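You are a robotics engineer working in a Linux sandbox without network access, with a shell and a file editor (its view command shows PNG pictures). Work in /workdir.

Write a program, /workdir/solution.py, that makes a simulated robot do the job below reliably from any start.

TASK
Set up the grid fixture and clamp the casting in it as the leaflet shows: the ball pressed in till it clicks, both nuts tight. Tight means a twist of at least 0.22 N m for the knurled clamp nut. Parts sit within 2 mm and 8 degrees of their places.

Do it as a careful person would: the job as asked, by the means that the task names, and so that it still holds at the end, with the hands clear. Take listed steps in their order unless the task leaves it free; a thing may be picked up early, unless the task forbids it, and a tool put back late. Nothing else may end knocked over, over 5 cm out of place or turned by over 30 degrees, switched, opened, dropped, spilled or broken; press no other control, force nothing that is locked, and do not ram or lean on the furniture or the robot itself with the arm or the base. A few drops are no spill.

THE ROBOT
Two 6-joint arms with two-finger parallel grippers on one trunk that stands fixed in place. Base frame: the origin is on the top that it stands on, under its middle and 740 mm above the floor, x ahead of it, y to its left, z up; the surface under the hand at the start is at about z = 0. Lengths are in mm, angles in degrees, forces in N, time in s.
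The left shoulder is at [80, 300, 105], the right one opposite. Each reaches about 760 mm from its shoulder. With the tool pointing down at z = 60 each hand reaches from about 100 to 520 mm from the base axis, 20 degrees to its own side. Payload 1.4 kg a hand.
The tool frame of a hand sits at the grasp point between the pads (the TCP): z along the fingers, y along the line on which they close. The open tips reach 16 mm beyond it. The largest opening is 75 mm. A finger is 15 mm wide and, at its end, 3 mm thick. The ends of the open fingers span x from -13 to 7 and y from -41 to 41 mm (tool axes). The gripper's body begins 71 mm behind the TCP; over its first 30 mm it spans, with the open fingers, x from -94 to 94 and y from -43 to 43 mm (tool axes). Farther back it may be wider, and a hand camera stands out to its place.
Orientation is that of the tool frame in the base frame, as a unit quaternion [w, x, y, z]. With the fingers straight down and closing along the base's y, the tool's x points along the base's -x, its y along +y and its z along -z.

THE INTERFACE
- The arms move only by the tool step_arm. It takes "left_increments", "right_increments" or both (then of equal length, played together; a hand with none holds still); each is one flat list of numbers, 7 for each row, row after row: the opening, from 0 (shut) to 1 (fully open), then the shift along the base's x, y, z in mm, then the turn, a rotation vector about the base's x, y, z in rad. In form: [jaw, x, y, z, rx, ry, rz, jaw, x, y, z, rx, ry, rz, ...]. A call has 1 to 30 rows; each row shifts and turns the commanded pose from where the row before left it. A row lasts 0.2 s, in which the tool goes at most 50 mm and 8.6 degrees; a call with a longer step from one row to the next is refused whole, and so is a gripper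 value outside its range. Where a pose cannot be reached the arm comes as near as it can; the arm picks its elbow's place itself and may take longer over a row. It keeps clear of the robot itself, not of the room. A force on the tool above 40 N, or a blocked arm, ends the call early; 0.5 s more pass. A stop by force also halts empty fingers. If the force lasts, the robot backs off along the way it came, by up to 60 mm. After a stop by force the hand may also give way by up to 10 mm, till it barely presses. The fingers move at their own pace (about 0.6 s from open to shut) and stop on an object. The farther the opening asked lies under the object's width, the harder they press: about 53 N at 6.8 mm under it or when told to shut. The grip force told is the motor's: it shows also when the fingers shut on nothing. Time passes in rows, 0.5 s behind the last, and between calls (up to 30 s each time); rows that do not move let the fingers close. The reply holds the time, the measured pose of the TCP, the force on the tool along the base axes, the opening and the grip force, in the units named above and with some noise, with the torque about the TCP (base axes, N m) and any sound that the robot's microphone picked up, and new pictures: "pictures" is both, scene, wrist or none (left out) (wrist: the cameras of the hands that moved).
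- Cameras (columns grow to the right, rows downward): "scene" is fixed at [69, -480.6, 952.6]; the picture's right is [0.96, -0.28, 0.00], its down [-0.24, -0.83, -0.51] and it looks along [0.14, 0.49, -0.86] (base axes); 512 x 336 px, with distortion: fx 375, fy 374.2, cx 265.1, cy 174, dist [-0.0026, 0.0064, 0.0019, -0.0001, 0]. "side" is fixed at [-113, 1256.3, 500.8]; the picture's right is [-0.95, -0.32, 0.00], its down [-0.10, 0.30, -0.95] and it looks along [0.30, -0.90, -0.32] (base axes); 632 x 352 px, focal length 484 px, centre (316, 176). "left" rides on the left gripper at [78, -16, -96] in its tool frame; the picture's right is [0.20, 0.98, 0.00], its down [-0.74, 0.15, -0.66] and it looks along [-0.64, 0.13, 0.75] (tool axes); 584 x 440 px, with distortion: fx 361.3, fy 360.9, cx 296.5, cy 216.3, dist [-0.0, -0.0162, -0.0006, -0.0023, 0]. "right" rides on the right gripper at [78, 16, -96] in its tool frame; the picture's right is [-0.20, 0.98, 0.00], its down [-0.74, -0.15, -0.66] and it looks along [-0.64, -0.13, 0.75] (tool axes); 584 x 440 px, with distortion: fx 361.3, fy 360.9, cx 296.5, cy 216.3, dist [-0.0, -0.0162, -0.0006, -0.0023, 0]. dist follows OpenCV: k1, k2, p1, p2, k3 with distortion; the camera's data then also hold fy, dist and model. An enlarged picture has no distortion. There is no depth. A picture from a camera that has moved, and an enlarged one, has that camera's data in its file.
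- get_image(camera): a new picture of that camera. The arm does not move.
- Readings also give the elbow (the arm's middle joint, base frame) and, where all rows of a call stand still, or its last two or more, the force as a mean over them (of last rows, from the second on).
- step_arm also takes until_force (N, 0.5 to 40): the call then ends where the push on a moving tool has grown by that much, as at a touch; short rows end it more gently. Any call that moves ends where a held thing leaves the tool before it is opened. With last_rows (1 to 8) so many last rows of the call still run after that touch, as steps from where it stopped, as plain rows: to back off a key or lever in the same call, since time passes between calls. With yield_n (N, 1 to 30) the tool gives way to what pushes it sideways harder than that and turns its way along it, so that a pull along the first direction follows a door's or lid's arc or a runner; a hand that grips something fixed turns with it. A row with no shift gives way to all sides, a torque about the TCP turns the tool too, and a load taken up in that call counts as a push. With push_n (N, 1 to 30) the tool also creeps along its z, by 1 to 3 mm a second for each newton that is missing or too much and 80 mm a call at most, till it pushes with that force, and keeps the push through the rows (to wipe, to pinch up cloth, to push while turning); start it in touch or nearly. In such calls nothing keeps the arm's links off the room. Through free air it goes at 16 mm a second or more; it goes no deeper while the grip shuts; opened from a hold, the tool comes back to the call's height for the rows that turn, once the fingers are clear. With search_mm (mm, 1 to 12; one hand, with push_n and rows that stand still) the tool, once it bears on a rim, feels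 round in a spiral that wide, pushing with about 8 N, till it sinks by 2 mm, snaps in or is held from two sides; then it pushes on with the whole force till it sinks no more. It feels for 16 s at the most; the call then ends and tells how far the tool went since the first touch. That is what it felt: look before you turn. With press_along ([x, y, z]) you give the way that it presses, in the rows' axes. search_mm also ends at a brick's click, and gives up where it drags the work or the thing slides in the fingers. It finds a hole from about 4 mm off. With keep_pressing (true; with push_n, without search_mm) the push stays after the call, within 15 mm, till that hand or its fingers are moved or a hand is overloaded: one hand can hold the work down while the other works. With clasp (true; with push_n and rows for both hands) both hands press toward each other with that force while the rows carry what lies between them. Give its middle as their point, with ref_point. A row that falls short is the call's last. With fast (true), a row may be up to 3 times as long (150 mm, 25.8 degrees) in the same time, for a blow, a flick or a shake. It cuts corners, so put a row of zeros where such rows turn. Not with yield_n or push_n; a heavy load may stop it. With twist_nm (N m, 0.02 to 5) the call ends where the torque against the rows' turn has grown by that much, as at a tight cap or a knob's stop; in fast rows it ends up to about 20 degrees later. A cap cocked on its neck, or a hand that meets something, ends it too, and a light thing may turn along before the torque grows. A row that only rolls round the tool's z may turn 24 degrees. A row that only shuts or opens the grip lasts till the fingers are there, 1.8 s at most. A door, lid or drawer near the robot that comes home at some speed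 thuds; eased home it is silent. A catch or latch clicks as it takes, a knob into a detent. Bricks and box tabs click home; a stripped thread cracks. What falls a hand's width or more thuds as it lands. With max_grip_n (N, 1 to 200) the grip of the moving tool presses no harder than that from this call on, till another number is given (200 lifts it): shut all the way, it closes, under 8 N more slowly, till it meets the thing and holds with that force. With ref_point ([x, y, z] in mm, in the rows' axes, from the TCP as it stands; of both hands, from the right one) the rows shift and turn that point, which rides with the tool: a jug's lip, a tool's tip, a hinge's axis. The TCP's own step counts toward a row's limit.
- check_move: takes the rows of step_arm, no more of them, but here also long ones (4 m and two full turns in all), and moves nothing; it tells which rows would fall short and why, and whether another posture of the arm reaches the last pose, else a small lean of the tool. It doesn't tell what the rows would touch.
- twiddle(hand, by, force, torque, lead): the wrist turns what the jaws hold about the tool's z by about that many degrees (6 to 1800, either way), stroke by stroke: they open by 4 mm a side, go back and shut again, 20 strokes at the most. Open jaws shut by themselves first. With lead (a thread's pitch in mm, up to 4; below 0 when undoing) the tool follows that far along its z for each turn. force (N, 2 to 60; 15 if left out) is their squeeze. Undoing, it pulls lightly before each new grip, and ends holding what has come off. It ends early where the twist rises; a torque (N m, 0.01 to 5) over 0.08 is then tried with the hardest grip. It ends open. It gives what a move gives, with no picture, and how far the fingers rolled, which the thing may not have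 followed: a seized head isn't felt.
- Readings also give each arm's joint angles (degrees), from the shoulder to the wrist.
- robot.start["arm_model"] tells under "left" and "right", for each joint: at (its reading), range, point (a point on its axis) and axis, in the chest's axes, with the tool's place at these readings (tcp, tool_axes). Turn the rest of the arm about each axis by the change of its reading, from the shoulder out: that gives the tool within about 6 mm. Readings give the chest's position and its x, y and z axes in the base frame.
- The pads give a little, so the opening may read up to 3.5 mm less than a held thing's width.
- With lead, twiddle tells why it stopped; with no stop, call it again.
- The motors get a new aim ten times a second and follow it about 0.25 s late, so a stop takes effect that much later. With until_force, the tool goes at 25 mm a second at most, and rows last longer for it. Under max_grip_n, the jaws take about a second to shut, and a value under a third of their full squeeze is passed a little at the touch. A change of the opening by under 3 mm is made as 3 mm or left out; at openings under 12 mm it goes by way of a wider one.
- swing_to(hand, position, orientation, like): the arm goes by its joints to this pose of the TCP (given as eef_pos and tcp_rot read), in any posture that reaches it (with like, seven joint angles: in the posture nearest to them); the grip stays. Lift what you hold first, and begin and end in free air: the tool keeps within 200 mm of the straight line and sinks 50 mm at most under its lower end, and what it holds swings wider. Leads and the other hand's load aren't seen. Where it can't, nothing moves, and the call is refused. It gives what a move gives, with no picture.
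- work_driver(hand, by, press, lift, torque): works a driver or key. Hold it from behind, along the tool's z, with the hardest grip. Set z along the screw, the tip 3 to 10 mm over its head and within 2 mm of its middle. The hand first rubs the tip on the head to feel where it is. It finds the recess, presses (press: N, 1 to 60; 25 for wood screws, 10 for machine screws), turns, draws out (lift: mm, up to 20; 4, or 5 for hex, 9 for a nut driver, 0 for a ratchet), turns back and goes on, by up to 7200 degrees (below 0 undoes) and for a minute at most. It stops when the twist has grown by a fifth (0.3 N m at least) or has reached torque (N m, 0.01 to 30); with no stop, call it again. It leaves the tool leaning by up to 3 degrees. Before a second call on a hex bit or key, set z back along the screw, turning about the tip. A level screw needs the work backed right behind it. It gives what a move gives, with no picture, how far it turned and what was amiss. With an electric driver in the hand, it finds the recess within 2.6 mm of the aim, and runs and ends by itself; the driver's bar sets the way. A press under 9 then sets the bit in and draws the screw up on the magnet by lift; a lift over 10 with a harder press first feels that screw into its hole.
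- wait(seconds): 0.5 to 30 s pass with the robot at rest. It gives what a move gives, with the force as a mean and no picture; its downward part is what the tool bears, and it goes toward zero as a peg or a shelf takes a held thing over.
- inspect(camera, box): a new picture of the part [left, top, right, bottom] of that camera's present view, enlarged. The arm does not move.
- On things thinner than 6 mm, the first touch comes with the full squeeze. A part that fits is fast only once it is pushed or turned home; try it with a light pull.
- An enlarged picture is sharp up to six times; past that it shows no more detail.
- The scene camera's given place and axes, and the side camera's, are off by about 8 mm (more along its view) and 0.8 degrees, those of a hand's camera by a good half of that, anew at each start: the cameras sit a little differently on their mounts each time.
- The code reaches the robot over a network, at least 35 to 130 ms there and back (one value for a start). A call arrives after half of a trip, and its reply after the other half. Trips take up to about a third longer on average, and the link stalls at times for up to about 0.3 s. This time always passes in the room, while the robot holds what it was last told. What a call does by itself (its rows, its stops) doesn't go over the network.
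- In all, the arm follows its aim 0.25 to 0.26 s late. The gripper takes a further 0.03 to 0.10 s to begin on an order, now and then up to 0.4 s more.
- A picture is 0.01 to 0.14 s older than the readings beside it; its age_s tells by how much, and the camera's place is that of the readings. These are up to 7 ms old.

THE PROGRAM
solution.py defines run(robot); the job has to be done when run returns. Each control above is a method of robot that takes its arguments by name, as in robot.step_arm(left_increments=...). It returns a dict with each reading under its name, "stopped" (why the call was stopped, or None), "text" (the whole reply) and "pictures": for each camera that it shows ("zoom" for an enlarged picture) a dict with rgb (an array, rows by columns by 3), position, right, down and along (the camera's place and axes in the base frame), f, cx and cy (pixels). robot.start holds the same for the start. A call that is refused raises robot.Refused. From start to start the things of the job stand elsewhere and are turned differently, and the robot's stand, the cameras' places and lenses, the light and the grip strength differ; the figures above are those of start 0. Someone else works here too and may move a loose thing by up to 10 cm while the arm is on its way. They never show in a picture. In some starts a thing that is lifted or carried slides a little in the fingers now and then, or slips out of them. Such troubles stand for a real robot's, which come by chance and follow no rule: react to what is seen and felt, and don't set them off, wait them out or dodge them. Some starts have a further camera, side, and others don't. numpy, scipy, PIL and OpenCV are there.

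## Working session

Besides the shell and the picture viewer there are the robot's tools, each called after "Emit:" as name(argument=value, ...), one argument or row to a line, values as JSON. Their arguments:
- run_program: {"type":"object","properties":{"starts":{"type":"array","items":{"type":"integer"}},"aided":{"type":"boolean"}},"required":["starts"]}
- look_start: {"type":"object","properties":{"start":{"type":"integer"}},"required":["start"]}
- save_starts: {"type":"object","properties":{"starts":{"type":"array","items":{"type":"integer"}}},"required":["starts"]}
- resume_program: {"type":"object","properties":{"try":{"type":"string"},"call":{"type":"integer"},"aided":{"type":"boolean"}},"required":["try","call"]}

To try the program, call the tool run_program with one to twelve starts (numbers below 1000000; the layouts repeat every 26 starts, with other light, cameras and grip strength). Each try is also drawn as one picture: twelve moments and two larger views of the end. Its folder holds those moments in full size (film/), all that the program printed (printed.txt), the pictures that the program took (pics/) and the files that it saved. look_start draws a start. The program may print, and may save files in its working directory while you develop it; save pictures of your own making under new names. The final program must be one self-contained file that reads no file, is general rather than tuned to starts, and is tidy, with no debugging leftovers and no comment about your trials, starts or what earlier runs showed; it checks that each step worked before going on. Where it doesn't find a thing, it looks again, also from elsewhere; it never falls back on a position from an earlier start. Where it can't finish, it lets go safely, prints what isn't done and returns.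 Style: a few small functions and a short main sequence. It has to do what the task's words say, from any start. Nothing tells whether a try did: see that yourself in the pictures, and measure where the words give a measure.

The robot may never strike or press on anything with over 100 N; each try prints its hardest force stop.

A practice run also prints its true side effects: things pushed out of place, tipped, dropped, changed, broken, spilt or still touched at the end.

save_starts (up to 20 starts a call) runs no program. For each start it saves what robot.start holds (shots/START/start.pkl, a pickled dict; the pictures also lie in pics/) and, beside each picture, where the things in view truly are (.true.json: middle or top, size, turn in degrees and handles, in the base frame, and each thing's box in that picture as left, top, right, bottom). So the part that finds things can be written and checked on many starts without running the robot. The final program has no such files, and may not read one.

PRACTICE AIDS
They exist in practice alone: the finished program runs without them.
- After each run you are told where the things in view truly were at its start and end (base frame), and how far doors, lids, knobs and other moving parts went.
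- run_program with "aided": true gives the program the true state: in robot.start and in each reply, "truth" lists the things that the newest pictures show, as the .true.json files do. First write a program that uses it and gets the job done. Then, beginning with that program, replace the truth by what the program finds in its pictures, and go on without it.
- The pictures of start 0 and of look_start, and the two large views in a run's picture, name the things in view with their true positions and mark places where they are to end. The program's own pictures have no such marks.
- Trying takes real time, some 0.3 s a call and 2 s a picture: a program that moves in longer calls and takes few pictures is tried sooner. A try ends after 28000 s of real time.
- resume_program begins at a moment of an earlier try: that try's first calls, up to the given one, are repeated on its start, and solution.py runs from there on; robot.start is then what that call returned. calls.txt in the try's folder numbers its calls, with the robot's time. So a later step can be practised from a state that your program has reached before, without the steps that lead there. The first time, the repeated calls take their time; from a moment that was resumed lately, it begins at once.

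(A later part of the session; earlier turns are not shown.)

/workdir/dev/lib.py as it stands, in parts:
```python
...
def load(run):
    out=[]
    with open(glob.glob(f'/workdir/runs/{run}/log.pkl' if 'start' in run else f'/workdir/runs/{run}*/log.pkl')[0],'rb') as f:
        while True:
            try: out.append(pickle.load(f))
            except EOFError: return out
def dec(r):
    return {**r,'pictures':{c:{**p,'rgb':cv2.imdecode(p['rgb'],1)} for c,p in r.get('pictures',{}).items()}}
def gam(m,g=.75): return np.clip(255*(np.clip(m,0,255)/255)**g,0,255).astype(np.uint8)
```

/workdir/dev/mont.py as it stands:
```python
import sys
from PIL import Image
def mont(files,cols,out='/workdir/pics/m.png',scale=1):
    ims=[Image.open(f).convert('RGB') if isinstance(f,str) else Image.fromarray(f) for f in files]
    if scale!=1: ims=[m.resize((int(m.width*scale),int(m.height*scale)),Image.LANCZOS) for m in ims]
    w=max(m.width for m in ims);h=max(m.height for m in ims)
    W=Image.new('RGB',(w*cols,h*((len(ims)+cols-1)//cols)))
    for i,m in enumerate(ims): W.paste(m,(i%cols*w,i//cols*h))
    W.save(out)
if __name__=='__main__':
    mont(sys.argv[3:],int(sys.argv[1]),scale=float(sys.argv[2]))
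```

View /workdir/pics/m.png

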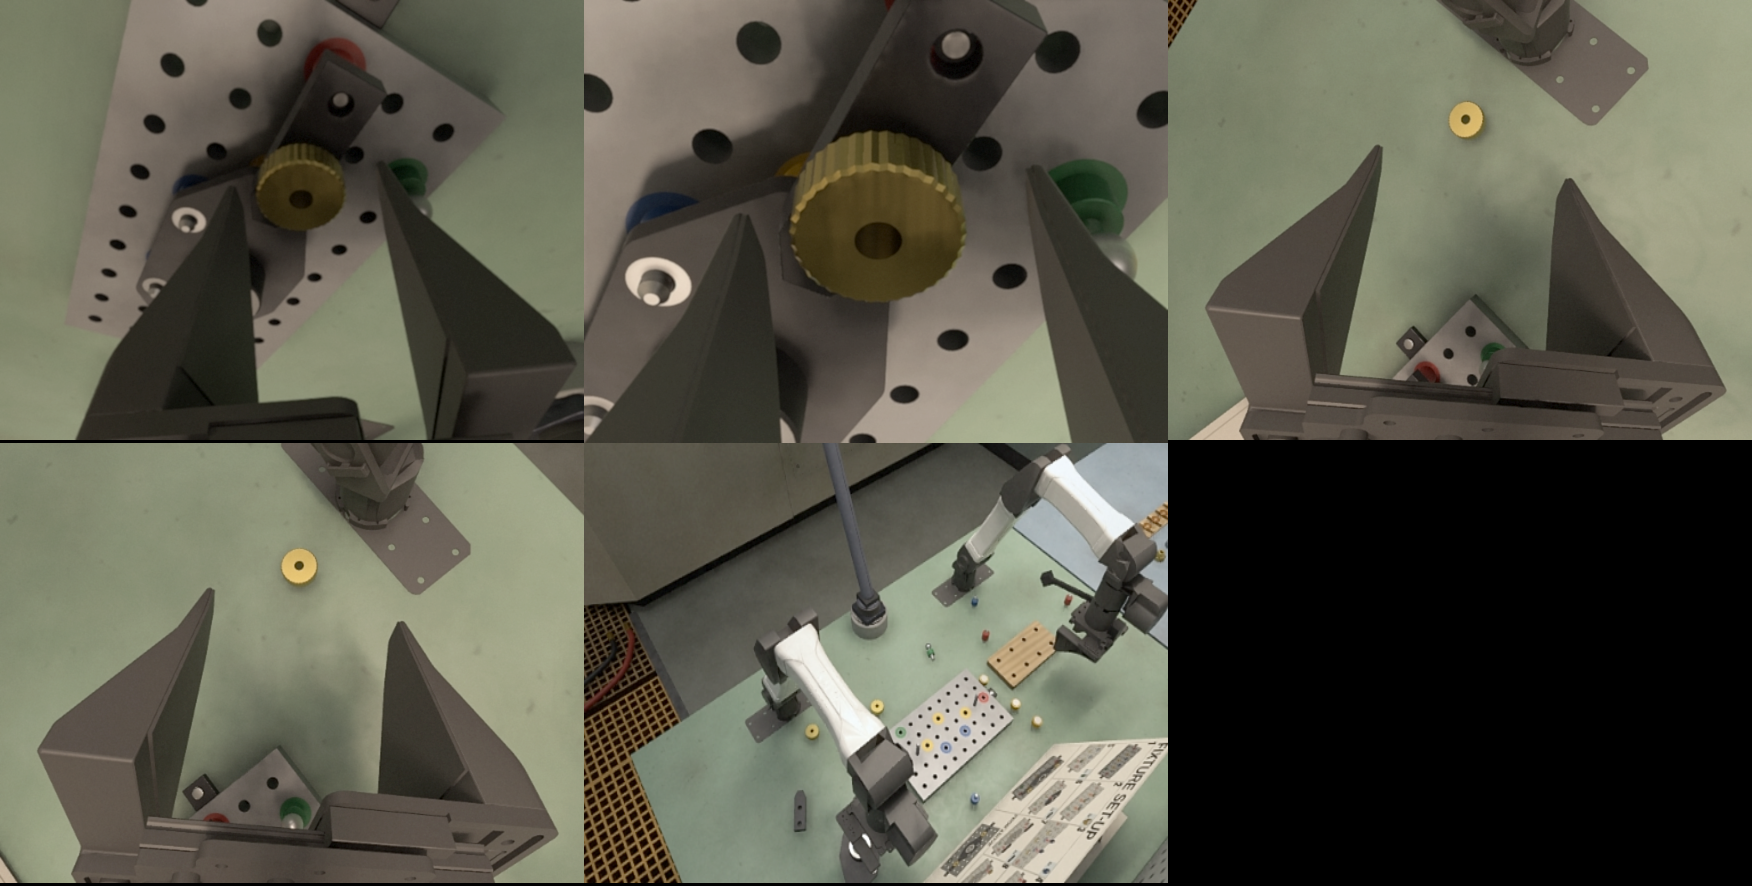

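```bash
cd /workdir/dev; grep -v "^\[.*\]   \(over\|down\|home\|plate\)\|firm\|press" ../runs/025_start6/notes.txt | cut -c1-200 | grep -v "sweep\|\] plate" | head -100 | grep "leg\|TROUBLE\|^   \|loose\|furn\|at grip"; python3 - <<'E'
from lib import *
L=load('025_start6')
ims=[]
for i in range(318,340):
    n,k,r=L[i]
    if r.get('pictures'):
        r=dec(r)
        for c,p in r['pictures'].items(): ims.append(gam(p['rgb']));print(i,c)
mont(ims[:6],3)
E
```

```text
[107 0] furniture [(array([-294.,  -21.]), np.float64(0.0)), (array([ -9., 180.]), np.float64(5.0))]
   rest pad 0.95 [204.28 -73.11  21.04] 1 
   clamp nut 0.93 [ 395.55 -357.36   13.83] 1 
   strap clamp 0.98 [ 200.31 -200.62    6.47] 1 
   heel post 0.72 [462.89 -19.84  20.77] 1 
   tooling ball 0.79 [334.38  41.91   8.75] 0 
   rest pad 0.80 [211.86  78.3   20.88] 1 
   locating pin 0.79 [430.45 113.19  20.96] 1 
   heel post 0.79 [226.39 233.58  20.86] 1 
   rest pad 0.88 [116.09  24.98  20.53] 1 
   casting 0.77 [ 187.17 -373.     16.38] 1 
   strap clamp 0.53 [ 101.94 -496.57    7.93] 1 
   clamp nut 0.89 [ 375.35 -573.42   13.15] 1
[107 0] leg rest pad 18.0 right from [116.09  24.98  20.53] 1 tilt 5 to [ 317.48 -140.97   22.  ] 1 tilt 5
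[112 0] loose rest pad 0.9 0.88 [ 0.12 -1.76  2.07 -0.    0.    0.  ]
[113 286]   at grip 40 [-1.53  0.83  2.18  0.17 -0.16  0.3 ] [-0.2  0.2  1. ]
[127 0] leg rest pad 19.0 right from [204.28 -73.11  21.04] 1 tilt 5 to [ 345.9  -201.74   22.  ] 1 tilt 5
[131 0] loose rest pad 0.94 0.89 [-1.45 -0.68  0.92  0.01  0.01  0.  ]
[132 333]   at grip 40 [-0.12  0.07  1.15  0.04 -0.08 -0.18] [-0.7  0.1 -1. ]
[147 0] leg rest pad 19.0 left from [211.86  78.3   20.88] 1 tilt 15 to [349.04 -81.78  22.  ] 1 tilt 15
[151 0] TROUBLE the rest pad is no longer where it was
[153 391] leg rest pad 119.0 right from [218.05  -3.49   6.53] -1 tilt 35 to [305.23 -35.62  33.  ] 0 tilt 55
[159 0] loose rest pad 0.85 0.56 [-0.68 -2.15 -2.3   0.01  0.01  0.  ]
[160 421]   at grip 33 [ 0.48  0.01  2.    0.3  -0.14 -0.13] [-0.2  0.   0.6]
[168 443] leg rest pad 41.0 left from [310.31 -30.8   33.  ] 0 tilt 35 to [349.04 -81.78  22.  ] 1 tilt 55
[173 0] loose rest pad 0.79 0.63 [-2.47  5.11  0.25 -2.4   2.53  0.77]
[174 465]   at grip 35 [-0.62 -0.38  1.97 -0.07 -0.05  0.1 ] [0.9 0.1 0. ]
[176 468] TROUBLE the left arm: stopped in row 4 (left hand): the held thing left the tool; the commanded pose is now the measured one
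[181 0] leg rest pad 44.0 left from [306.67 -13.88  33.15] 0 tilt 35 to [349.04 -81.78  22.  ] 1 tilt 55
[185 0] loose rest pad 0.79 0.59 [-1.88 -0.15  0.39  1.58 -1.85 -0.77]
[186 490]   at grip 40 [-0.99 -0.08  2.72 -0.12 -0.23  0.06] [-2.8  1.7  0.3]
[217 0] leg locating pin 18.0 right from [150.07  78.77  20.79] 1 tilt 0 to [ 376.67 -172.53   22.  ] 1 tilt 0
[224 0] loose locating pin 0.75 0.78 [-0.99 -0.61  0.56  0.01  0.01 -0.  ]
[225 611]   at grip 36 [-1.59  0.85  3.25  0.27 -0.21 -0.17] [0.1 0.2 0.1]
[240 0] leg locating pin 20.0 left from [430.45 113.19  20.96] 1 tilt 25 to [ 378.24 -112.55   22.  ] 1 tilt 25
[245 0] loose locating pin 0.78 0.89 [-0.02 -0.28 -0.84  0.01 -0.    0.  ]
[246 671]   at grip 36 [-0.63 -1.04  2.81 -0.27 -0.31 -0.43] [-0.1  0.2 -0.1]
[276 0] leg heel post 19.0 left from [226.39 233.58  20.86] 1 tilt 10 to [350.61 -21.8   22.  ] 1 tilt 10
[280 0] loose heel post 0.77 0.68 [-0.66  1.33 -0.12  0.01  0.02  0.  ]
[281 773]   at grip 36 [-0.03 -0.34 -0.09  0.15 -0.17 -0.  ] [ 1.7 -1.   0.4]
[296 0] leg heel post 20.0 right from [462.89 -19.84  20.77] 1 tilt 15 to [ 344.33 -261.72   22.  ] 1 tilt 15
[302 0] loose heel post 0.81 0.81 [0.91 0.19 0.1  0.01 0.01 0.  ]
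[303 835]   at grip 36 [ 0.23 -1.15 -0.85 -0.12  0.15 -0.3 ] [-5.5 -4.8 -1. ]
[326 0] leg tooling ball 216.0 right from [334.38  41.91   8.75] 0 tilt 45 to [ 285.13 -230.16   22.  ] 1 tilt 45
[330 0] loose tooling ball 0.45 0.58 [ 1.4   0.53  0.14  0.07 -0.84  0.16]
[331 924]   at grip 24 [ 7.47  3.52 12.81  1.96 -1.74 -0.93] [1.  1.7 2.8]
[332 925] TROUBLE the fingers missed the tooling ball
[334 930] leg tooling ball 239.0 right from [335.78  42.42   8.78] 0 tilt 46 to [ 285.13 -230.16   22.  ] 1 tilt 45
[338 0] loose tooling ball 0.45 0.51 [-6.85  9.68 -0.07 -0.19  1.97  4.09]
[338 0] leg tooling ball inf left from [329.    51.6    8.96] 0 tilt 87 to [ 285.13 -230.16   22.  ] 1 tilt 175
[338 0] TROUBLE the tooling ball can't be gripped where it lies
[343 0] leg tooling ball inf left from [330.86  51.8    8.84] 0 tilt 85 to [ 285.13 -230.16   22.  ] 1 tilt 175
[343 0] TROUBLE the tooling ball can't be gripped where it lies
[346 0] leg tooling ball inf left from [330.66  51.58   8.8 ] 0 tilt 85 to [ 285.13 -230.16   22.  ] 1 tilt 175
[346 0] TROUBLE the tooling ball can't be gripped where it lies
[349 0] leg tooling ball inf left from [330.92  51.37   8.79] 0 tilt 85 to [ 285.13 -230.16   22.  ] 1 tilt 175
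[349 0] TROUBLE the tooling ball can't be gripped where it lies
[352 0] leg tooling ball inf left from [330.21  46.03   8.72] 0 tilt 84 to [ 285.13 -230.16   22.  ] 1 tilt 175
[352 0] TROUBLE the tooling ball can't be gripped where it lies
[355 0] leg tooling ball inf left from [331.08  51.94   8.79] 0 tilt 85 to [ 285.13 -230.16   22.  ] 1 tilt 175
[355 0] TROUBLE the tooling ball can't be gripped where it lies
[358 0] leg tooling ball inf left from [328.59  51.97   8.87] 0 tilt 86 to [ 285.13 -230.16   22.  ] 1 tilt 175
[358 0] TROUBLE the tooling ball can't be gripped where it lies
[361 0] leg tooling ball inf left from [331.17  51.74   8.78] 0 tilt 85 to [ 285.13 -230.16   22.  ] 1 tilt 175
[361 0] TROUBLE the tooling ball can't be gripped where it lies
[364 0] leg tooling ball inf left from [331.67  51.33   8.79] 0 tilt 85 to [ 285.13 -230.16   22.  ] 1 tilt 175
[364 0] TROUBLE the tooling ball can't be gripped where it lies
325 right
326 zoom
329 right
330 zoom
337 right
338 zoom
```

View /workdir/pics/m.png

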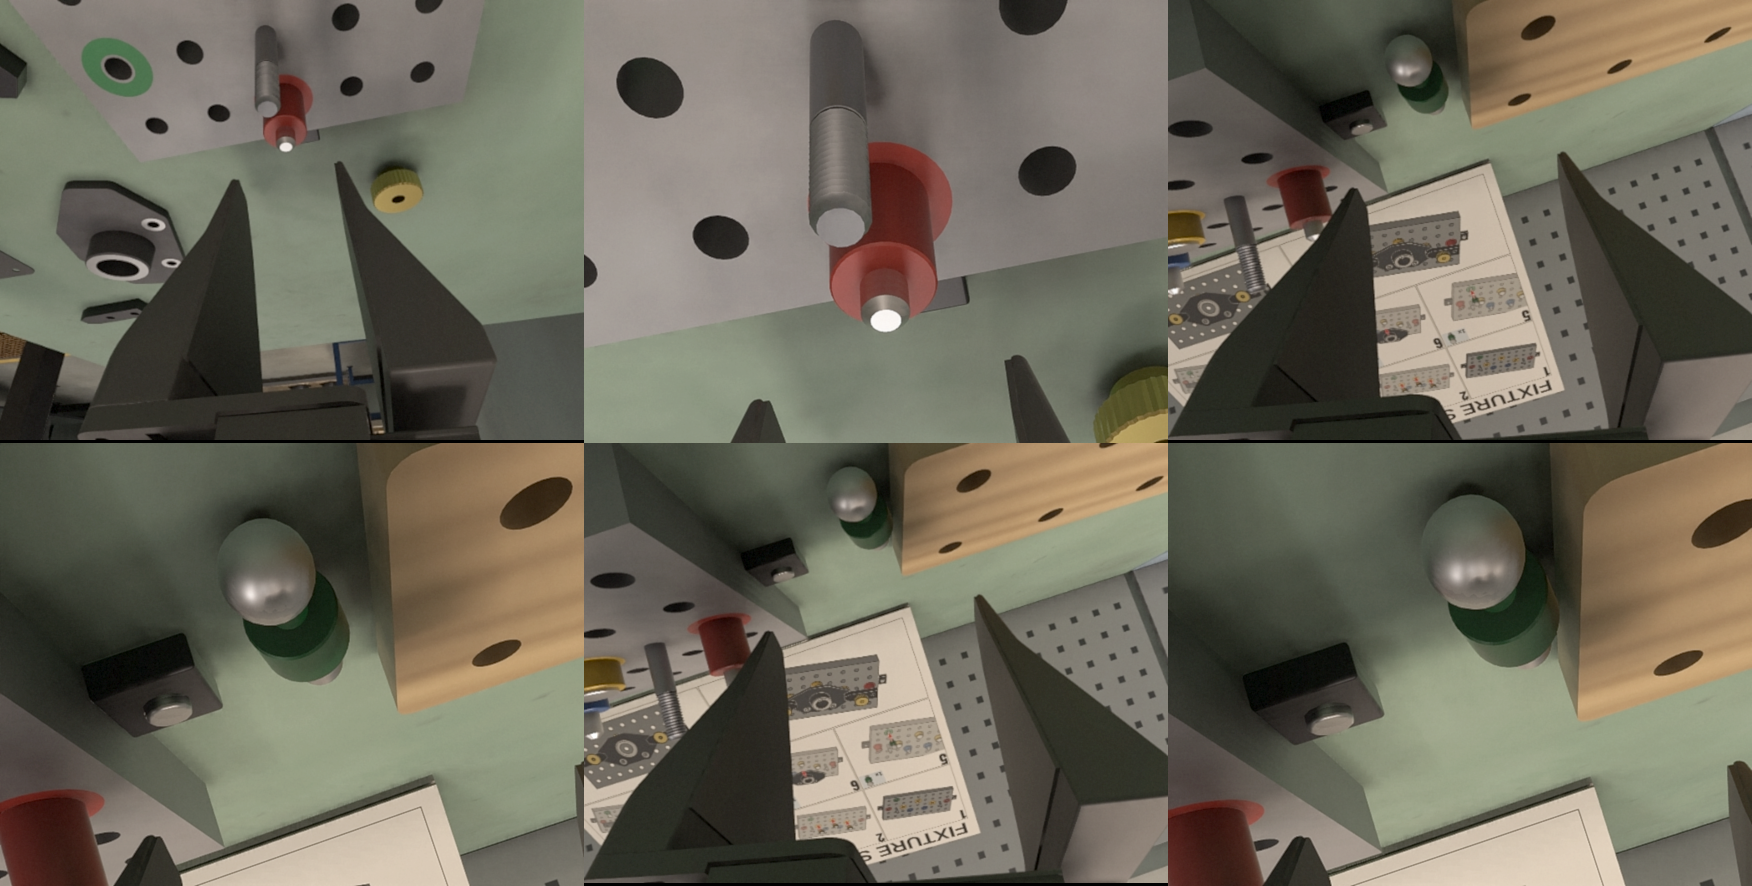

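```bash
cd /workdir/dev; grep -v "sweep\|\] plate" ../runs/025_start5/notes.txt | cut -c1-170 | sed -n '15,150p'
```

```text
   casting 0.75 [ 442.21 -364.11   16.71] 1
[95 0] leg rest pad 18.0 left from [464.37 322.33  20.98] 1 tilt 5 to [314.12 -39.45  22.  ] 1 tilt 5
[99 0] TROUBLE the rest pad is no longer where it was
[102 0] leg rest pad 19.0 left from [228.74 166.64  21.09] 1 tilt 5 to [345.34  19.93  22.  ] 1 tilt 5
[106 0] loose rest pad 0.9 0.85 [-0.38  0.64  0.24  0.01 -0.01 -0.  ]
[107 260]   at grip 40 [-0.58 -0.52  0.68 -0.18  0.06 -0.18] [-0.7 -0.4 -1. ]
[112 0]   held 0.78 183 [ 0.31 -0.32 -0.64  0.27  0.35 -0.08]
[113 0]   plate 1.0 750 [-0.73  0.81 -0.01  0.12 -0.01 -0.11]
[114 276]   over [-0.07 -0.31 -0.01 -0.11  0.05 -0.08]
[115 281]   down [ 0.1  -0.01  2.78 -0.36 -0.24 -0.31] [ 1.3 -2.3  1.1]
[116 284]   home [ 0.16 -0.15  0.14 -0.13 -0.21  0.2 ] [-0.8  0.5  0.4]
[119 0]   plate 1.0 805 [-0.82  0.35 -0.31  0.05 -0.07 -0.18]
[120 0]   seated rest pad 0.73 198 [ 0.12  0.08  0.05 -0.66  0.07 -0.  ]
[120 0] leg rest pad 43.0 left from [442.46 238.87  11.1 ] 0 tilt 33 to [314.12 -39.45  22.  ] 1 tilt 55
[125 0] loose rest pad 0.71 0.59 [-0.62 -2.05 -0.26  1.27 -0.59  5.32]
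[126 308]   at grip 40 [ 0.65  0.58  1.09  0.03 -0.38 -0.11] [0.7 0.2 0.7]
[131 0]   held 0.75 226 [-0.79 -0.39 -0.82 -0.1  -0.22  0.17]
[132 0]   plate 0.94 861 [-0.31  0.21  1.02 -0.07 -0.1   0.23]
[135 336]   over [ 0.12 -0.16  1.01  0.06 -0.04 -0.1 ]
[136 342]   down [ 0.24 -0.81 12.74 -0.67 -1.23  0.12] [-2.8  1.   5.1]
[139 0]   held 0.69 181 [-0.15  0.1   0.34 -0.11  0.92  0.22]
[140 0]   plate 0.96 863 [-1.11 -0.37  1.05  0.03 -0.19  0.07]
[143 364]   over [ 0.27 -0.5   0.91 -0.04 -0.26 -0.  ]
[144 369]   down [ 4.82 -4.33 13.43 -2.22 -1.55  0.75] [-0.5  1.4  2.4]
[147 0]   held 0.65 165 [ 0.71 -0.25 -1.44 -0.12 -1.01  0.25]
[148 0]   plate 0.95 874 [-0.62 -0.01  1.32 -0.01 -0.11  0.22]
[151 391]   over [ 0.74  0.28  1.48 -0.1  -0.42  0.25]
[152 396]   down [-0.32 -0.11 12.72 -0.74 -1.11 -0.32] [-3.9  1.5  5. ]
[155 0]   held 0.7 177 [-0.43  0.11  0.66  0.01  0.18  0.02]
[156 0]   plate 0.96 866 [-0.22 -0.18  0.93  0.02 -0.19  0.23]
[159 418]   over [ 0.61  0.03  1.49 -0.37 -0.39  0.25]
[160 424]   down [ 0.04 -0.18 13.15 -0.52 -1.13 -0.05] [-2.6 -0.5  5.6]
[163 0]   held 0.66 184 [-0.14  0.02  0.15 -0.05  0.11  0.12]
[164 0]   plate 0.96 876 [-0.35  0.05  1.2  -0.02 -0.12  0.26]
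[167 446]   over [-0.14 -0.1   0.13  0.21 -0.01  0.05]
[168 451]   down [ 0.46 -0.72 13.26 -1.01 -1.31  0.17] [-1.3 -0.6  4.5]
[173 0]   held 0.67 169 [ 0.64 -0.21 -1.28  0.03 -0.15  0.03]
[176 476] TROUBLE the rest pad did not go into its place
[176 476] leg rest pad 35.0 left from [441.21 236.99  11.01] 0 tilt 37 to [ 342.89 -100.05   22.  ] 1 tilt 50
[180 0] loose rest pad 0.65 0.62 [ 0.3  -1.07 -0.44 -0.82  0.19  0.35]
[181 488]   at grip 40 [ 0.29  0.44  0.89  0.04 -0.25  0.16] [0.1 1.  0.7]
[186 0]   held 0.8 244 [ 0.73 -0.39 -0.53  0.11  0.5  -0.13]
[187 0]   plate 1.0 806 [-0.11 -0.64  0.84 -0.16 -0.25  0.14]
[189 512]   over [ 0.02  0.24 -0.59  0.09 -0.01 -0.13]
[190 518]   down [ 1.25 -0.38 13.72 -1.13 -0.7   0.13] [-2.3  3.2  4.1]
[193 0]   held 0.76 233 [ 0.19 -0.05 -0.44  0.05 -0.06 -0.05]
[194 0]   plate 1.0 769 [ 0.38 -0.23  0.63 -0.16 -0.24  0.19]
[197 540]   over [-0.24 -0.21 -0.66  0.11  0.12  0.03]
[198 545]   down [ 0.25 -0.77 13.75 -0.83 -0.68 -0.27] [-1.6  2.   3.9]
[201 0]   held 0.7 206 [-0.44  0.15  1.04 -0.06  1.36  0.09]
[202 0]   plate 1.0 778 [-0.26 -0.75  1.03 -0.21 -0.22  0.15]
[205 567]   over [ 0.05  0.37  0.92 -0.17  0.02  0.2 ]
[206 572]   down [ 3.49 -5.52 13.46 -1.97 -1.13 -0.15] [ 1.2 -0.6  2.2]
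[209 0]   held 0.78 241 [ 0.38 -0.06 -0.81  0.01 -0.32 -0.01]
[210 0]   plate 1.0 767 [-0.13 -0.62  0.71 -0.22 -0.19  0.18]
[213 595]   over [ 0.98 -2.6   3.21 -0.36 -0.27 -0.03]
[214 600]   down [ 1.87  0.8  13.03 -1.12 -0.61 -0.11] [-3.2  4.   4.2]
[217 0]   held 0.74 221 [-0.37  0.15  0.93 -0.04  0.97  0.08]
[218 0]   plate 1.0 779 [ 0.12 -0.13  0.95 -0.11 -0.19  0.27]
[221 622]   over [ 0.19 -0.21  1.16  0.02 -0.04 -0.23]
[222 628]   down [ 1.67 -1.07 12.85 -1.31 -0.78  0.1 ] [-1.   0.4  4.9]
[227 0]   held 0.74 221 [-0.08 -0.01  0.05 -0.15 -0.19  0.21]
[230 652] TROUBLE the rest pad did not go into its place
[230 652] leg rest pad 32.0 left from [441.47 235.93  10.47] 0 tilt 38 to [ 342.89 -100.05   22.  ] 1 tilt 50
[234 0] loose rest pad 0.67 0.63 [ 0.15 -0.3  -0.01 -0.12  0.03  0.1 ]
[235 665]   at grip 40 [ 1.32 -0.39  2.32  0.27 -0.45  0.04] [ 1.1 -0.2 -0.5]
[240 0]   held 0.72 210 [ 0.07 -0.2   0.87 -0.07  0.69  0.04]
[241 0]   plate 1.0 784 [ 0.03 -0.2   1.02 -0.1  -0.2   0.23]
[243 689]   over [ 0.16 -0.28  0.13  0.06  0.25 -0.11]
[244 694]   down [ 1.28 -1.14 12.7  -1.21 -1.   -0.17] [-0.3  1.4  4.2]
[247 0]   held 0.73 213 [ 0.16 -0.06 -0.37  0.02  0.23 -0.09]
[248 0]   plate 1.0 729 [-0.6  -0.8   0.8  -0.24 -0.21  0.13]
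[251 717]   over [ 0.79  0.44 -1.61  0.24 -0.12  0.13]
[252 722]   down [ 3.96 -4.78 13.63 -2.2  -1.31 -0.04] [-0.5  1.4  0.2]
[255 0]   held 0.76 229 [-0.5   0.21  1.36  0.1   1.13 -0.25]
[256 0]   plate 1.0 743 [ 0.51 -0.13  1.   -0.16 -0.21  0.11]
[259 744]   over [-0.31 -0.82  0.79 -0.13 -0.03 -0.03]
[260 749]   down [ 1.61 -0.35  4.09 -1.   -0.47 -0.02] [ 0.6 -2.1 -0.7]
[261 752]   home [ 1.3  -0.67  3.47 -0.86 -0.52 -0.07] [-0.3  0.8  1.2]
[264 0]   plate 1.0 470 [-0.16 -0.2   0.42 -0.07 -0.14  0.11]
[265 0]   seated rest pad 0.85 182 [ 0.71  0.46  0.02  0.02  0.15 -0.  ]
[265 0] leg rest pad 108.0 left from [260.91 366.46   6.57] -1 tilt 35 to [298.82 -54.14  33.  ] 0 tilt 55
[269 0] loose rest pad 0.85 0.52 [-0.28 -0.74 -2.06 -0.   -0.01  0.  ]
[270 784]   at grip 34 [ 0.42  0.26  1.16  0.17 -0.2   0.21] [ 0.5 -0.9 -0.6]
[275 0]   held 0.85 302 [ 1.23 -0.28 -2.15 -0.43  0.42 -0.26]
[278 805] leg rest pad 39.0 right from [303.67 -59.19  33.  ] 0 tilt 45 to [314.12 -39.45  22.  ] 1 tilt 45
[284 0] loose rest pad 0.45 0.68 [ 1.96  2.64  0.95  1.58  1.51 -0.17]
[285 829]   at grip 40 [ 1.39 -1.94  2.16  0.09 -0.19 -0.33] [-4.8 -0.5  0.3]
[288 832]   > step_arm stopped in row 1 (right hand): the held thing left the tool; the commanded pose is now the measured one ['stopped in row 1 (right hand): the held t
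[288 832] TROUBLE the right arm: stopped in row 1 (right hand): the held thing left the tool; the commanded pose is now the measured one
[349 0] TROUBLE no loose rest pad is to be seen
[413 0] TROUBLE no loose rest pad is to be seen
[481 0] TROUBLE no loose rest pad is to be seen
[557 0] TROUBLE no loose rest pad is to be seen
[560 0] leg rest pad 25.0 right from [327.21 -83.56  29.05] 1 tilt 5 to [314.12 -39.45  22.  ] 1 tilt 5
[565 0] loose rest pad 0.45 0.63 [ 0.71 -1.43  2.84  0.   -0.    0.  ]
[566 1441]   at grip 37 [-1.21 -0.78  0.9  -0.15  0.09  0.05] [-1.2 -0.9 -2.2]
[571 0]   held 0.47 98 [-0.13  0.28 -0.23  0.14  0.24 -0.03]
[572 0]   plate 1.0 792 [-1.01 -0.08  0.87  0.03 -0.03 -0.08]
[575 1469]   over [ 0.09 -1.05 -0.5  -0.1   0.2  -0.13]
[576 1474]   down [ 1.17  0.14  3.57  0.05 -0.31 -0.06] [ 1.   0.5 -0.1]
[577 1477]   home [ 0.74  0.58  2.54  0.43 -0.42 -0.05] [0.2 1.4 1.3]
[580 0]   plate 1.0 914 [-0.91 -0.11  1.23  0.08 -0.04  0.  ]
[581 0]   seated rest pad 0.33 92 [-0.4   0.24  2.64 -0.11 -0.11  0.  ]
[585 0]   plate 0.99 609 [ 0.66 -0.26  0.16 -0.02  0.05 -0.08]
[586 0]   seated rest pad 0.37 99 [ 0.15 -0.05  4.22 -0.11 -0.36 -0.  ]
[590 0]   plate 0.99 609 [ 0.1  -0.06  0.17 -0.01  0.08 -0.01]
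[591 0]   seated rest pad 0.37 97 [-0.24  0.21  3.2  -0.07 -0.24 -0.  ]
[591 0] TROUBLE the rest pad did not sit in its place
[669 0] TROUBLE no loose rest pad is to be seen
```

```bash
cd /workdir/dev; grep -v "sweep\|\] plate" ../runs/025_start11/notes.txt | cut -c1-170 | sed -n '15,80p'
```

```text
   clamp nut 0.88 [ 496.21 -475.68   13.18] 1
[105 0] leg rest pad 18.0 right from [ 211.42 -126.43   20.48] 1 tilt 5 to [316.03 -88.93  22.  ] 1 tilt 5
[109 0] loose rest pad 0.89 0.88 [-1.09 -0.9   1.01 -0.    0.01  0.  ]
[110 249]   at grip 40 [ 1.52  0.58  1.05  0.29 -0.27 -0.18] [ 0.5 -0.1  0.1]
[115 0]   held 0.78 196 [-0.25  0.1  -0.16 -0.34  0.79 -0.  ]
[116 0]   plate 1.0 863 [-0.93 -1.22  0.26 -0.07  0.23 -0.24]
[119 274]   over [-0.13 -0.2  -0.12  0.02 -0.04 -0.05]
[120 279]   down [ 0.22  0.23  4.24  0.03 -0.06 -0.23] [-1.1  0.6 -0.2]
[121 282]   home [-0.31  0.5   0.71  0.31 -0.06 -0.06] [0.8 0.3 1.5]
[124 0]   plate 1.0 981 [-1.15 -2.    0.27 -0.28  0.26 -0.21]
[125 0]   seated rest pad 0.54 190 [ 0.16 -0.36  1.09 -0.58  0.04  0.  ]
[125 0] leg rest pad 19.0 left from [241.96  73.82  21.08] 1 tilt 10 to [346.59 -29.21  22.  ] 1 tilt 10
[130 0] loose rest pad 0.76 0.86 [-0.57 -0.41  0.34 -0.   -0.01  0.  ]
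[131 307]   at grip 40 [ 0.35 -0.54  1.36 -0.25 -0.05  0.1 ] [ 0.8  0.4 -0.1]
[136 0]   held 0.81 234 [ 0.44  0.15  0.05  0.11  0.13 -0.05]
[137 0]   plate 1.0 820 [ 1.12  1.31  0.13  0.03 -0.06  0.14]
[139 328]   over [-0.59  0.32 -0.05 -0.14  0.16 -0.36]
[140 333]   down [ 1.4  -1.49 14.27 -1.19 -1.11  0.25] [ 0.6 -0.3  3.8]
[143 0]   held 0.82 227 [-0.01 -0.05  0.09 -0.    0.2  -0.09]
[144 0]   plate 1.0 825 [ 0.51  0.85 -0.1   0.06 -0.12  0.03]
[147 355]   over [ 0.7  -0.09 -0.64 -0.12 -0.07 -0.25]
[148 360]   down [-0.42  0.13  0.72  0.19 -0.12  0.16] [ 1.7 -2.1  1.2]
[149 363]   home [-0.94 -0.9   0.91 -0.17 -0.23  0.02] [ 2.9 -3.5  2.2]
[152 0]   plate 1.0 474 [ 0.23  0.72 -0.33  0.04 -0.06  0.12]
[153 0]   seated rest pad 0.81 188 [-0.   -0.15  0.53  0.19  0.09  0.  ]
[153 0] leg rest pad 115.0 left from [489.53  48.37   6.67] -1 tilt 45 to [301.45 -43.79  33.  ] 0 tilt 45
[157 0] loose rest pad 0.45 0.72 [ 1.26  1.02  0.75 -0.   -0.01 -0.  ]
[158 389]   at grip 40 [-1.36 -1.33  3.84 -0.18 -0.2  -0.38] [ 2.2 -1.   0.5]
[163 0]   held 0.65 199 [ 0.5   0.04 -1.09 -0.31 -2.51  0.29]
[166 411] leg rest pad 59.0 left from [308.45 -43.86  33.  ] 0 tilt 10 to [196.59 -27.82  11.  ] 0 tilt 10
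[170 0] loose rest pad 0.72 0.7 [ 2.01 -2.23 -0.51  0.    0.28  0.35]
[171 436]   at grip 40 [ 0.29  0.79  0.49 -0.1   0.05  0.02] [-1.4 -0.1 -0.2]
[176 0]   held 0.86 249 [ 0.04  0.18 -0.01 -0.01 -0.04 -0.15]
[179 456] leg rest pad 31.0 right from [196.53 -34.82  11.  ] 0 tilt 45 to [ 345.47 -149.21   22.  ] 1 tilt 45
[184 0] loose rest pad 0.45 0.82 [ 0.2   0.18  0.51  0.3  -0.   -0.2 ]
[185 478]   at grip 40 [ 0.31  1.46  1.45 -0.01 -0.41  0.06] [ 0.4 -1.5  0.2]
[190 0]   held 0.79 193 [-1.12 -0.37  3.78  0.05  4.86  0.16]
[191 0]   plate 0.98 562 [-0.46 -0.72  0.42 -0.02  0.05 -0.08]
[194 506]   over [ 0.1  -0.22 -0.57 -0.04  0.12 -0.09]
[195 511]   down [-0.07  1.23  3.54  0.47 -0.42  0.06] [ 0.1 -0.9 -0.6]
[196 514]   home [ 0.05  0.92  1.36  0.63 -0.62  0.23] [-0.9  0.7 -0.6]
[199 0]   plate 1.0 520 [-0.39 -0.34  0.29  0.01 -0.03 -0.04]
[200 0]   seated rest pad 0.84 175 [ 2.01  1.14 16.46 -0.6   0.85 -0.  ]
[204 0]   plate 1.0 479 [ 0.17 -0.56  0.13 -0.08  0.04  0.06]
[205 0]   seated rest pad 0.15 57 [ 1.33 -0.81 15.53 -0.43  0.89 -0.  ]
[209 0]   plate 1.0 433 [ 0.12 -0.07 -0.04 -0.06  0.03 -0.05]
[210 0]   seated rest pad 0.12 44 [ 0.95  0.05 11.24 -0.3   0.53 -0.  ]
[210 0] TROUBLE the rest pad did not sit in its place
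[278 0] TROUBLE no loose rest pad is to be seen
[335 0] TROUBLE no loose rest pad is to be seen
[401 0] TROUBLE no loose rest pad is to be seen
[468 0] TROUBLE no loose rest pad is to be seen
[534 0] TROUBLE no loose rest pad is to be seen
[606 0] TROUBLE no loose rest pad is to be seen
[672 0] TROUBLE no loose rest pad is to be seen
[739 0] TROUBLE no loose rest pad is to be seen
[800 0] TROUBLE no loose rest pad is to be seen
```

```bash
cd /workdir/dev; python3 - <<'E'
from lib import *
L=load('025_start11')
ims=[]
for i in [190,191,199,200,204,205,209,210]:
    n,k,r=L[i]
    if r.get('pictures'):
        r=dec(r)
        for c,p in r['pictures'].items(): ims.append(gam(p['rgb']));print(i,c)
L=load('025_start5')
for i in [131,132,581,586]:
    r=dec(L[i][2])
    for c,p in r['pictures'].items(): ims.append(gam(p['rgb']));print(i,c)
mont(ims,4,scale=.8)
E
```

```text
190 zoom
191 right
199 right
200 zoom
204 right
205 zoom
209 right
210 zoom
131 zoom
132 left
581 zoom
586 zoom
```

View /workdir/pics/m.png

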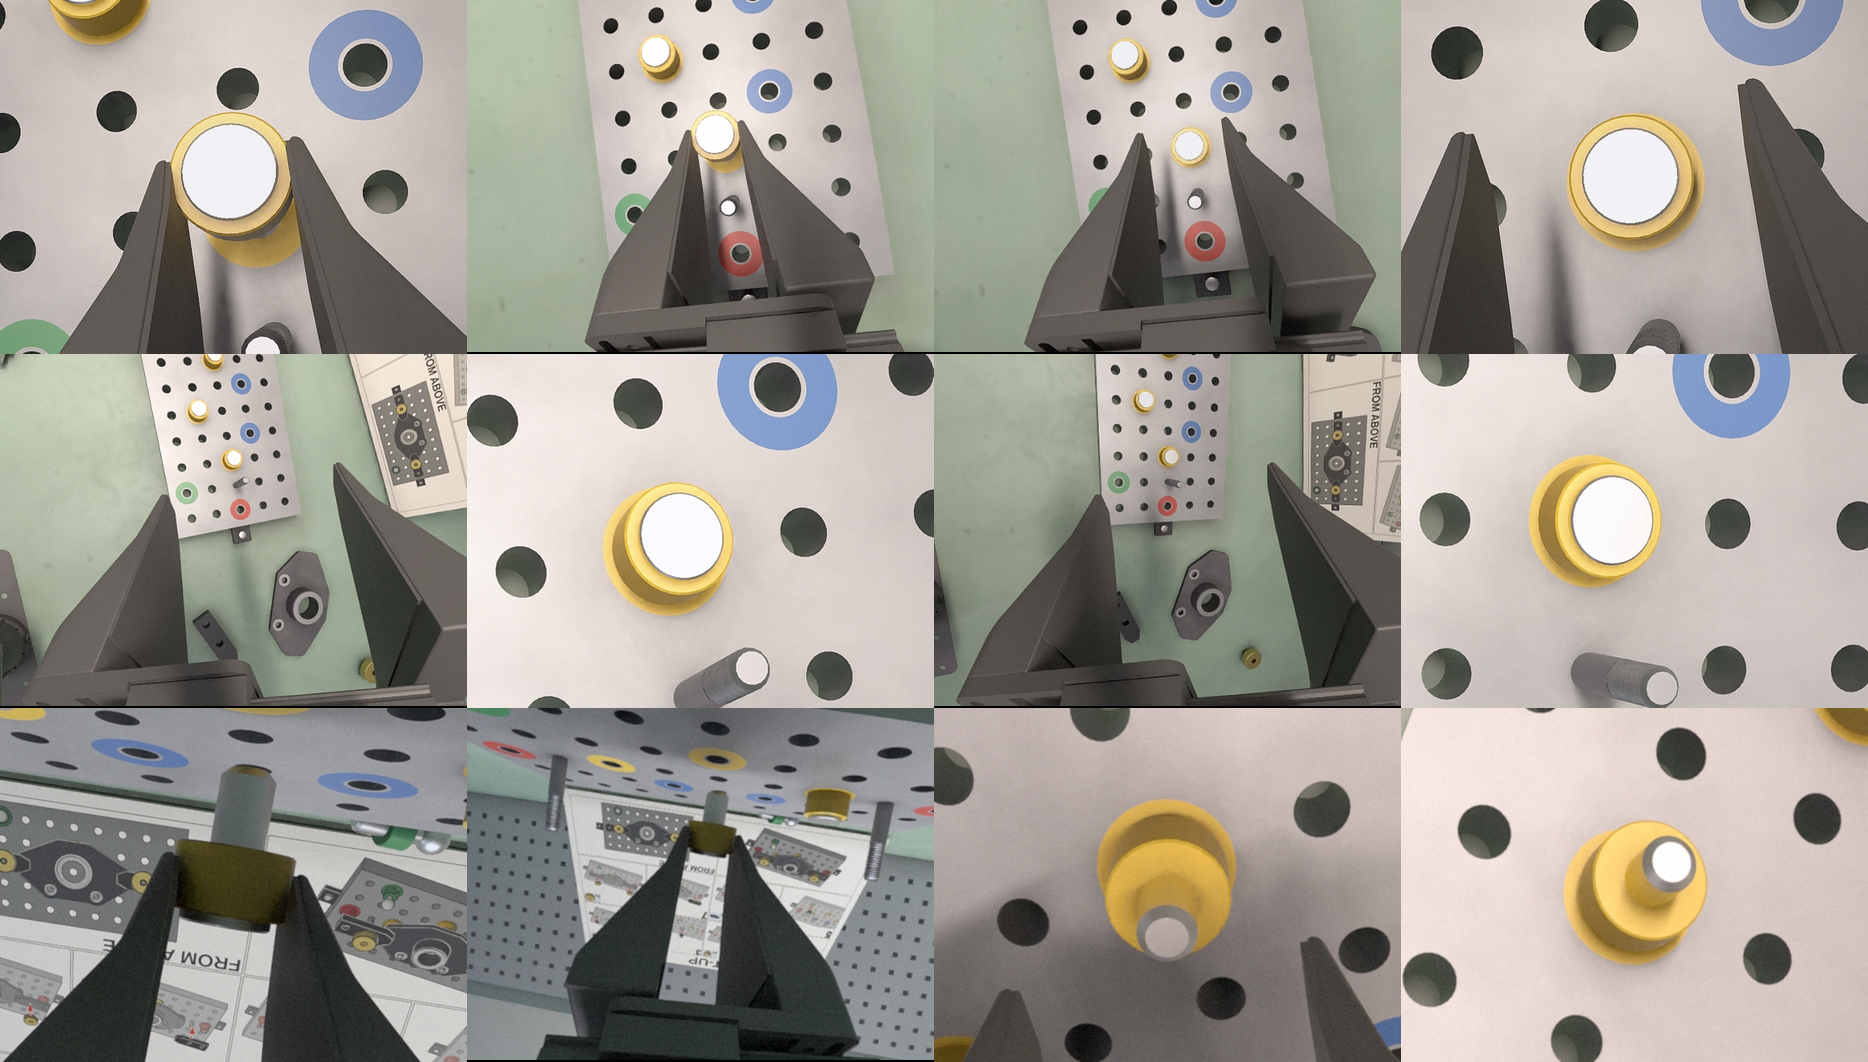

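```bash
cd /workdir/dev; grep -l search_mm exp/*.py *.py ../runs/*/*.py 2>/dev/null | head; grep -h "search_mm" ../runs/*/calls.txt | cut -c1-200 | head -5; ls ../runs ../runs/025_start5; cat exp/e5.py | head -40; python3 - <<'E'
import json,glob
for n in range(20):
    t=json.load(open(glob.glob(f'/workdir/shots/{n}/pics/*scene.true.json')[0]))
    t=t if isinstance(t,list) else t.get('things',t)
    if n==0: print(t[:3])
E
```

```text
exp/e2.py
../runs/011_start0/solution.py
../runs:
002_start0
003_start6
004_start0
005_start0
006_start0
007_start0
008_start0
009_start0
009_start1
009_start5
009_start8
010_start0
011_start0
012_start0
013_start0
014_start0
015_start0
016_start1
016_start11
016_start12
016_start13
016_start14
016_start16
016_start17
016_start19
016_start4
016_start5
016_start7
016_start8
017_start1
017_start11
017_start12
017_start13
017_start14
017_start16
017_start17
017_start5
017_start7
017_start8
018_start16
019_start17
020_start17
021_start17
022_start17
023_start0
023_start1
023_start8
024_start1
025_start1
025_start10
025_start11
025_start2
025_start3
025_start4
025_start5
025_start6
025_start7
025_start9

../runs/025_start5:
calls.txt
film
film.png
log.pkl
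notes.txt
pics
printed.txt
solution.py
def best_arc(cell,P):
    best=None
    spins=DEG*np.arange(720,-1,-5)
    for arm in cell.arms:
        for tilt in DEG*np.arange(-25,26,5):
            q=arm.joints_at(P@grip_pose(NUT,np.full(len(spins),tilt),spins))
            ok=joint_room(q)>5*DEG
            ok[ok]=arm.gaps(q[ok],cell.obstacles()[:len(STANDS)+1+len(cell.furniture)][-2:],50,[])>20
            edges=np.flatnonzero(np.diff(np.r_[0,ok,0]))
            for a,b in edges.reshape(-1,2):
                sc=min(b-a,40)-abs(tilt)/DEG*.5
                if best is None or sc>best[0]:
                    cut=max(0,b-a-40)//2
                    best=(sc,arm,tilt,spins[a+cut:b-cut])
    note('arc',best[0],best[1].name,best[2]/DEG,best[3][[0,-1]]/DEG)
    return best[1:]
def TQ(arm): return arm.read('wrist_force'),arm.read('wrist_torque'),arm.read('grip_width'),(arm.aim-arm.joints)/DEG
def screw(cell,p):
    arm,tilt,spins=best_arc(cell,p.pose)
    G=grip_pose(NUT,np.full(len(spins),tilt),spins)
    arm.opening=52
    T=p.pose@G[0]
    cell.go(arm,arm.joints_at(shift(0,0,HOVER)@T));arm.settle(shift(0,0,HOVER)@T,9)
    P=local_plate(cell,arm)@inv(cell.plate)@(cell.plate@min(NUT.places,key=lambda x:norm((cell.plate@x-p.pose)[:3,3])))
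    p.pose=shift(0,0,6)@P
    f,_=measure(arm,p,(1,1,4,.02,.02,1e-3));p.pose=f.pose
    glide(arm,down(p.pose@G[0],HOVER,0,8),1.1,8)
    tight=0
    for i in range(16):
        note('at grip',tw(arm.tool,p.pose@G[0]),TQ(arm))
        jaw(arm,0,4)
        for part in (G[:20],G[20:]):
            st=glide(arm,[shift(0,0,-2)@p.pose@g for g in part],.6,1,twist_nm=0.3)
            note('  turned',st,tw(arm.tool,p.pose@part[-1]),TQ(arm),arm.reading['text'].split('chest axes')[-1][-100:] if st else '')
            if st: break
        if st:
            tight+=1
            arm.play(np.array([arm.aim]*3));note('  rest',TQ(arm))
        k=np.argmin([norm(difference(arm.tool,p.pose@g)[3:]) for g in G])
        jaw(arm,52,3)
[{'name': 'yellow rest pad', 'centre': [415.0, 449.0, 14.0], 'size': [22.0, 22.0, 28.0], 'yaw': -64.0, 'tilt': 0, 'foot_top_z': [0.0, 28.0], 'box': [280, 65, 287, 73]}, {'name': 'yellow rest pad', 'centre': [190.0, 254.0, 14.0], 'size': [22.0, 22.0, 28.0], 'yaw': -18.0, 'tilt': 0, 'foot_top_z': [0.0, 28.0], 'box': [231, 120, 238, 129]}, {'name': 'yellow rest pad', 'centre': [154.0, 162.0, 14.0], 'size': [22.0, 22.0, 28.0], 'yaw': 31.0, 'tilt': 0, 'foot_top_z': [0.0, 28.0], 'box': [226, 145, 234, 155]}]
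```

```bash
cd /workdir/dev; cat exp/e2.py | head -60; cut -c1-260 ../runs/011_start0/printed.txt | head -60; python3 - <<'E'
import json,glob
for n in range(20):
    t=json.load(open(glob.glob(f'/workdir/shots/{n}/pics/*scene.true.json')[0]))
    print(n,[(x['name'][:12],x['foot_top_z']) for x in t if x.get('foot_top_z',[0])[0]>1][:8])
E
```

```text
def run(robot):
    cell=pre(robot);L,R=cell.arms
    note('calibrated')
    part=cell.parts[1];arm=L
    held,_=pick(cell,arm,part,0)
    place=PAD.places[0];P=cell.plate@place
    T=P@grip_pose(PAD,0,best_spin(cell,arm,part,P,0))
    T=spun(P,T,held)
    cell.go(arm,arm.joints_at(shift(0,0,50)@T));glide(arm,down(T,50,20,8),1.3,14);arm.aim=arm.joints
    held=inhand(arm,PAD,held);P=local_plate(cell,arm,held,PAD)@place;T=spun(P,T,held)
    note('HOVER')
    for off in [(0,0),(1,0),(0,1.8),(-2.5,0)]:
        T2=shift(*off,0)@T
        arm.settle(shift(0,0,18)@T2,9);note('off',off,tw(arm.tool,T),F(arm))
        glide(arm,down(T2,18,3,20),1.0,4);note('  down',tw(arm.tool,T),F(arm))
        glide(arm,down(T2,3,20,6),1.0,0)
        held2=inhand(arm,PAD,held)
    T2=shift(-2,1.5,0)@T
    arm.settle(shift(0,0,16)@T2,9);note('search from',tw(arm.tool,T),F(arm))
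    arm.play(np.array([arm.aim]*3),push_n=8,search_mm=5);note('searched',tw(arm.tool,T),F(arm))
    inhand(arm,PAD,held)
    jaw(arm,40,4);note('open',tw(arm.tool,T),F(arm));arm.load=[]
    arm.aim=arm.joints;arm.play(arm.joints_at(np.array(down(arm.tool,0,45,4))))
    part.pose=P;measure(arm,part,(2,2,5,.02,.02,.001))
calls 78 real 388 cpu 5Traceback (most recent call last):
  File "<stdin>", line 4, in <module>
AttributeError: 'str' object has no attribute 'get'
```

```bash
cd /workdir/dev; ls ../runs/011_start0; grep -A12 "HOVER" ../runs/011_start0/notes.txt | cut -c1-250; grep -A8 "search from" ../runs/011_start0/notes.txt | cut -c1-400; python3 - <<'E'
import json,glob
for n in range(20):
    t=json.load(open(glob.glob(f'/workdir/shots/{n}/pics/*scene.true.json')[0]))
    t=t if isinstance(t,list) else t['things']
    print(n,[(x['name'][:12],x['foot_top_z']) for x in t if isinstance(x,dict) and x.get('foot_top_z',[0])[0]>1][:8])
E
```

```text
calls.txt
film
film.png
log.pkl
notes.txt
pics
printed.txt
solution.py
[56 0] HOVER
[57 136] off (0, 0) [-0.13  0.49 18.04  0.13  0.09 -0.09] (array([-3.3,  2.4, -1. ]), array(20.4), array(53.7))
[58 142]   down [-0.13 -0.41  5.23  0.02 -0.09  0.2 ] (array([-1.7,  2.3, -0.6]), array(20.4), array(53.5))
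[60 0] in hand 0.75 216 [-0.   -0.02  0.    0.2  -0.09 -0.08] origin [ 0.89 -0.06 18.38]
[61 149] off (1, 0) [ 1.9  -0.67 17.56 -0.14 -0.15  0.16] (array([ 1.8, -1.6, -0.6]), array(20.4), array(53.))
[62 154]   down [ 1.28  0.06 13.89 -0.28 -0.85 -0.22] (array([ 0.8, -0.1,  4.7]), array(20.4), array(52.7))
[64 0] in hand 0.73 211 [ 0.01 -0.1  -0.01  0.27 -0.13 -0.03] origin [ 0.9  -0.14 18.37]
[65 162] off (0, 1.8) [-0.13  1.69 18.38  0.07 -0.01 -0.09] (array([ 1.2, -1.1,  0. ]), array(20.4), array(53.2))
[66 167]   down [ 0.06  0.69  3.58 -0.33 -0.05  0.05] (array([ 0.8, -0.1, -0.8]), array(20.4), array(53.2))
[68 0] in hand 0.72 212 [-0.08 -0.04  0.09  0.13 -0.19 -0.04] origin [ 0.81 -0.08 18.48]
[69 174] off (-2.5, 0) [-2.83  0.73 18.05  0.02  0.15  0.16] (array([-0.2,  0.6, -0.2]), array(20.4), array(53.2))
[70 180]   down [-1.22 -0.92  5.7  -0.07 -0.7  -0.31] (array([0.3, 0. , 0.3]), array(20.4), array(53.1))
[72 0] in hand 0.75 213 [-0.03 -0.04  0.06  0.08 -0.12 -0.05] origin [ 0.86 -0.08 18.44]
[73 187] search from [-1.81  0.56 16.27  0.02 -0.11 -0.25] (array([ 1.2, -0.6,  0.7]), array(20.4), array(53.))
[74 206]   > step_arm None ['the left tool went since the first touch: [0.9, -0.3, -0.1]']
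[74 206] searched [ 0.32 -1.73 -0.38 -0.07  0.19  0.16] (array([-2.1,  1.7,  8.9]), array(20.4), array(52.9))
[75 0] in hand 0.58 174 [ 1.75 -0.25 -1.91 -0.02  3.69 -0.04] origin [ 2.64 -0.29 16.47]
[76 208] open [-0.02 -0.55  0.84 -0.11  0.34  0.21] (array([-1.8,  1.2,  0. ]), array(40.5), array(0.))
[78 0] measure rest pad 0.56 193 [-1.33 -1.13  0.63  0.17  0.2   0.  ]
0 []
1 []
2 []
3 []
4 []
5 []
6 []
7 []
8 []
9 []
10 []
11 []
12 []
13 []
14 []
15 []
16 []
17 []
18 []
19 []
```

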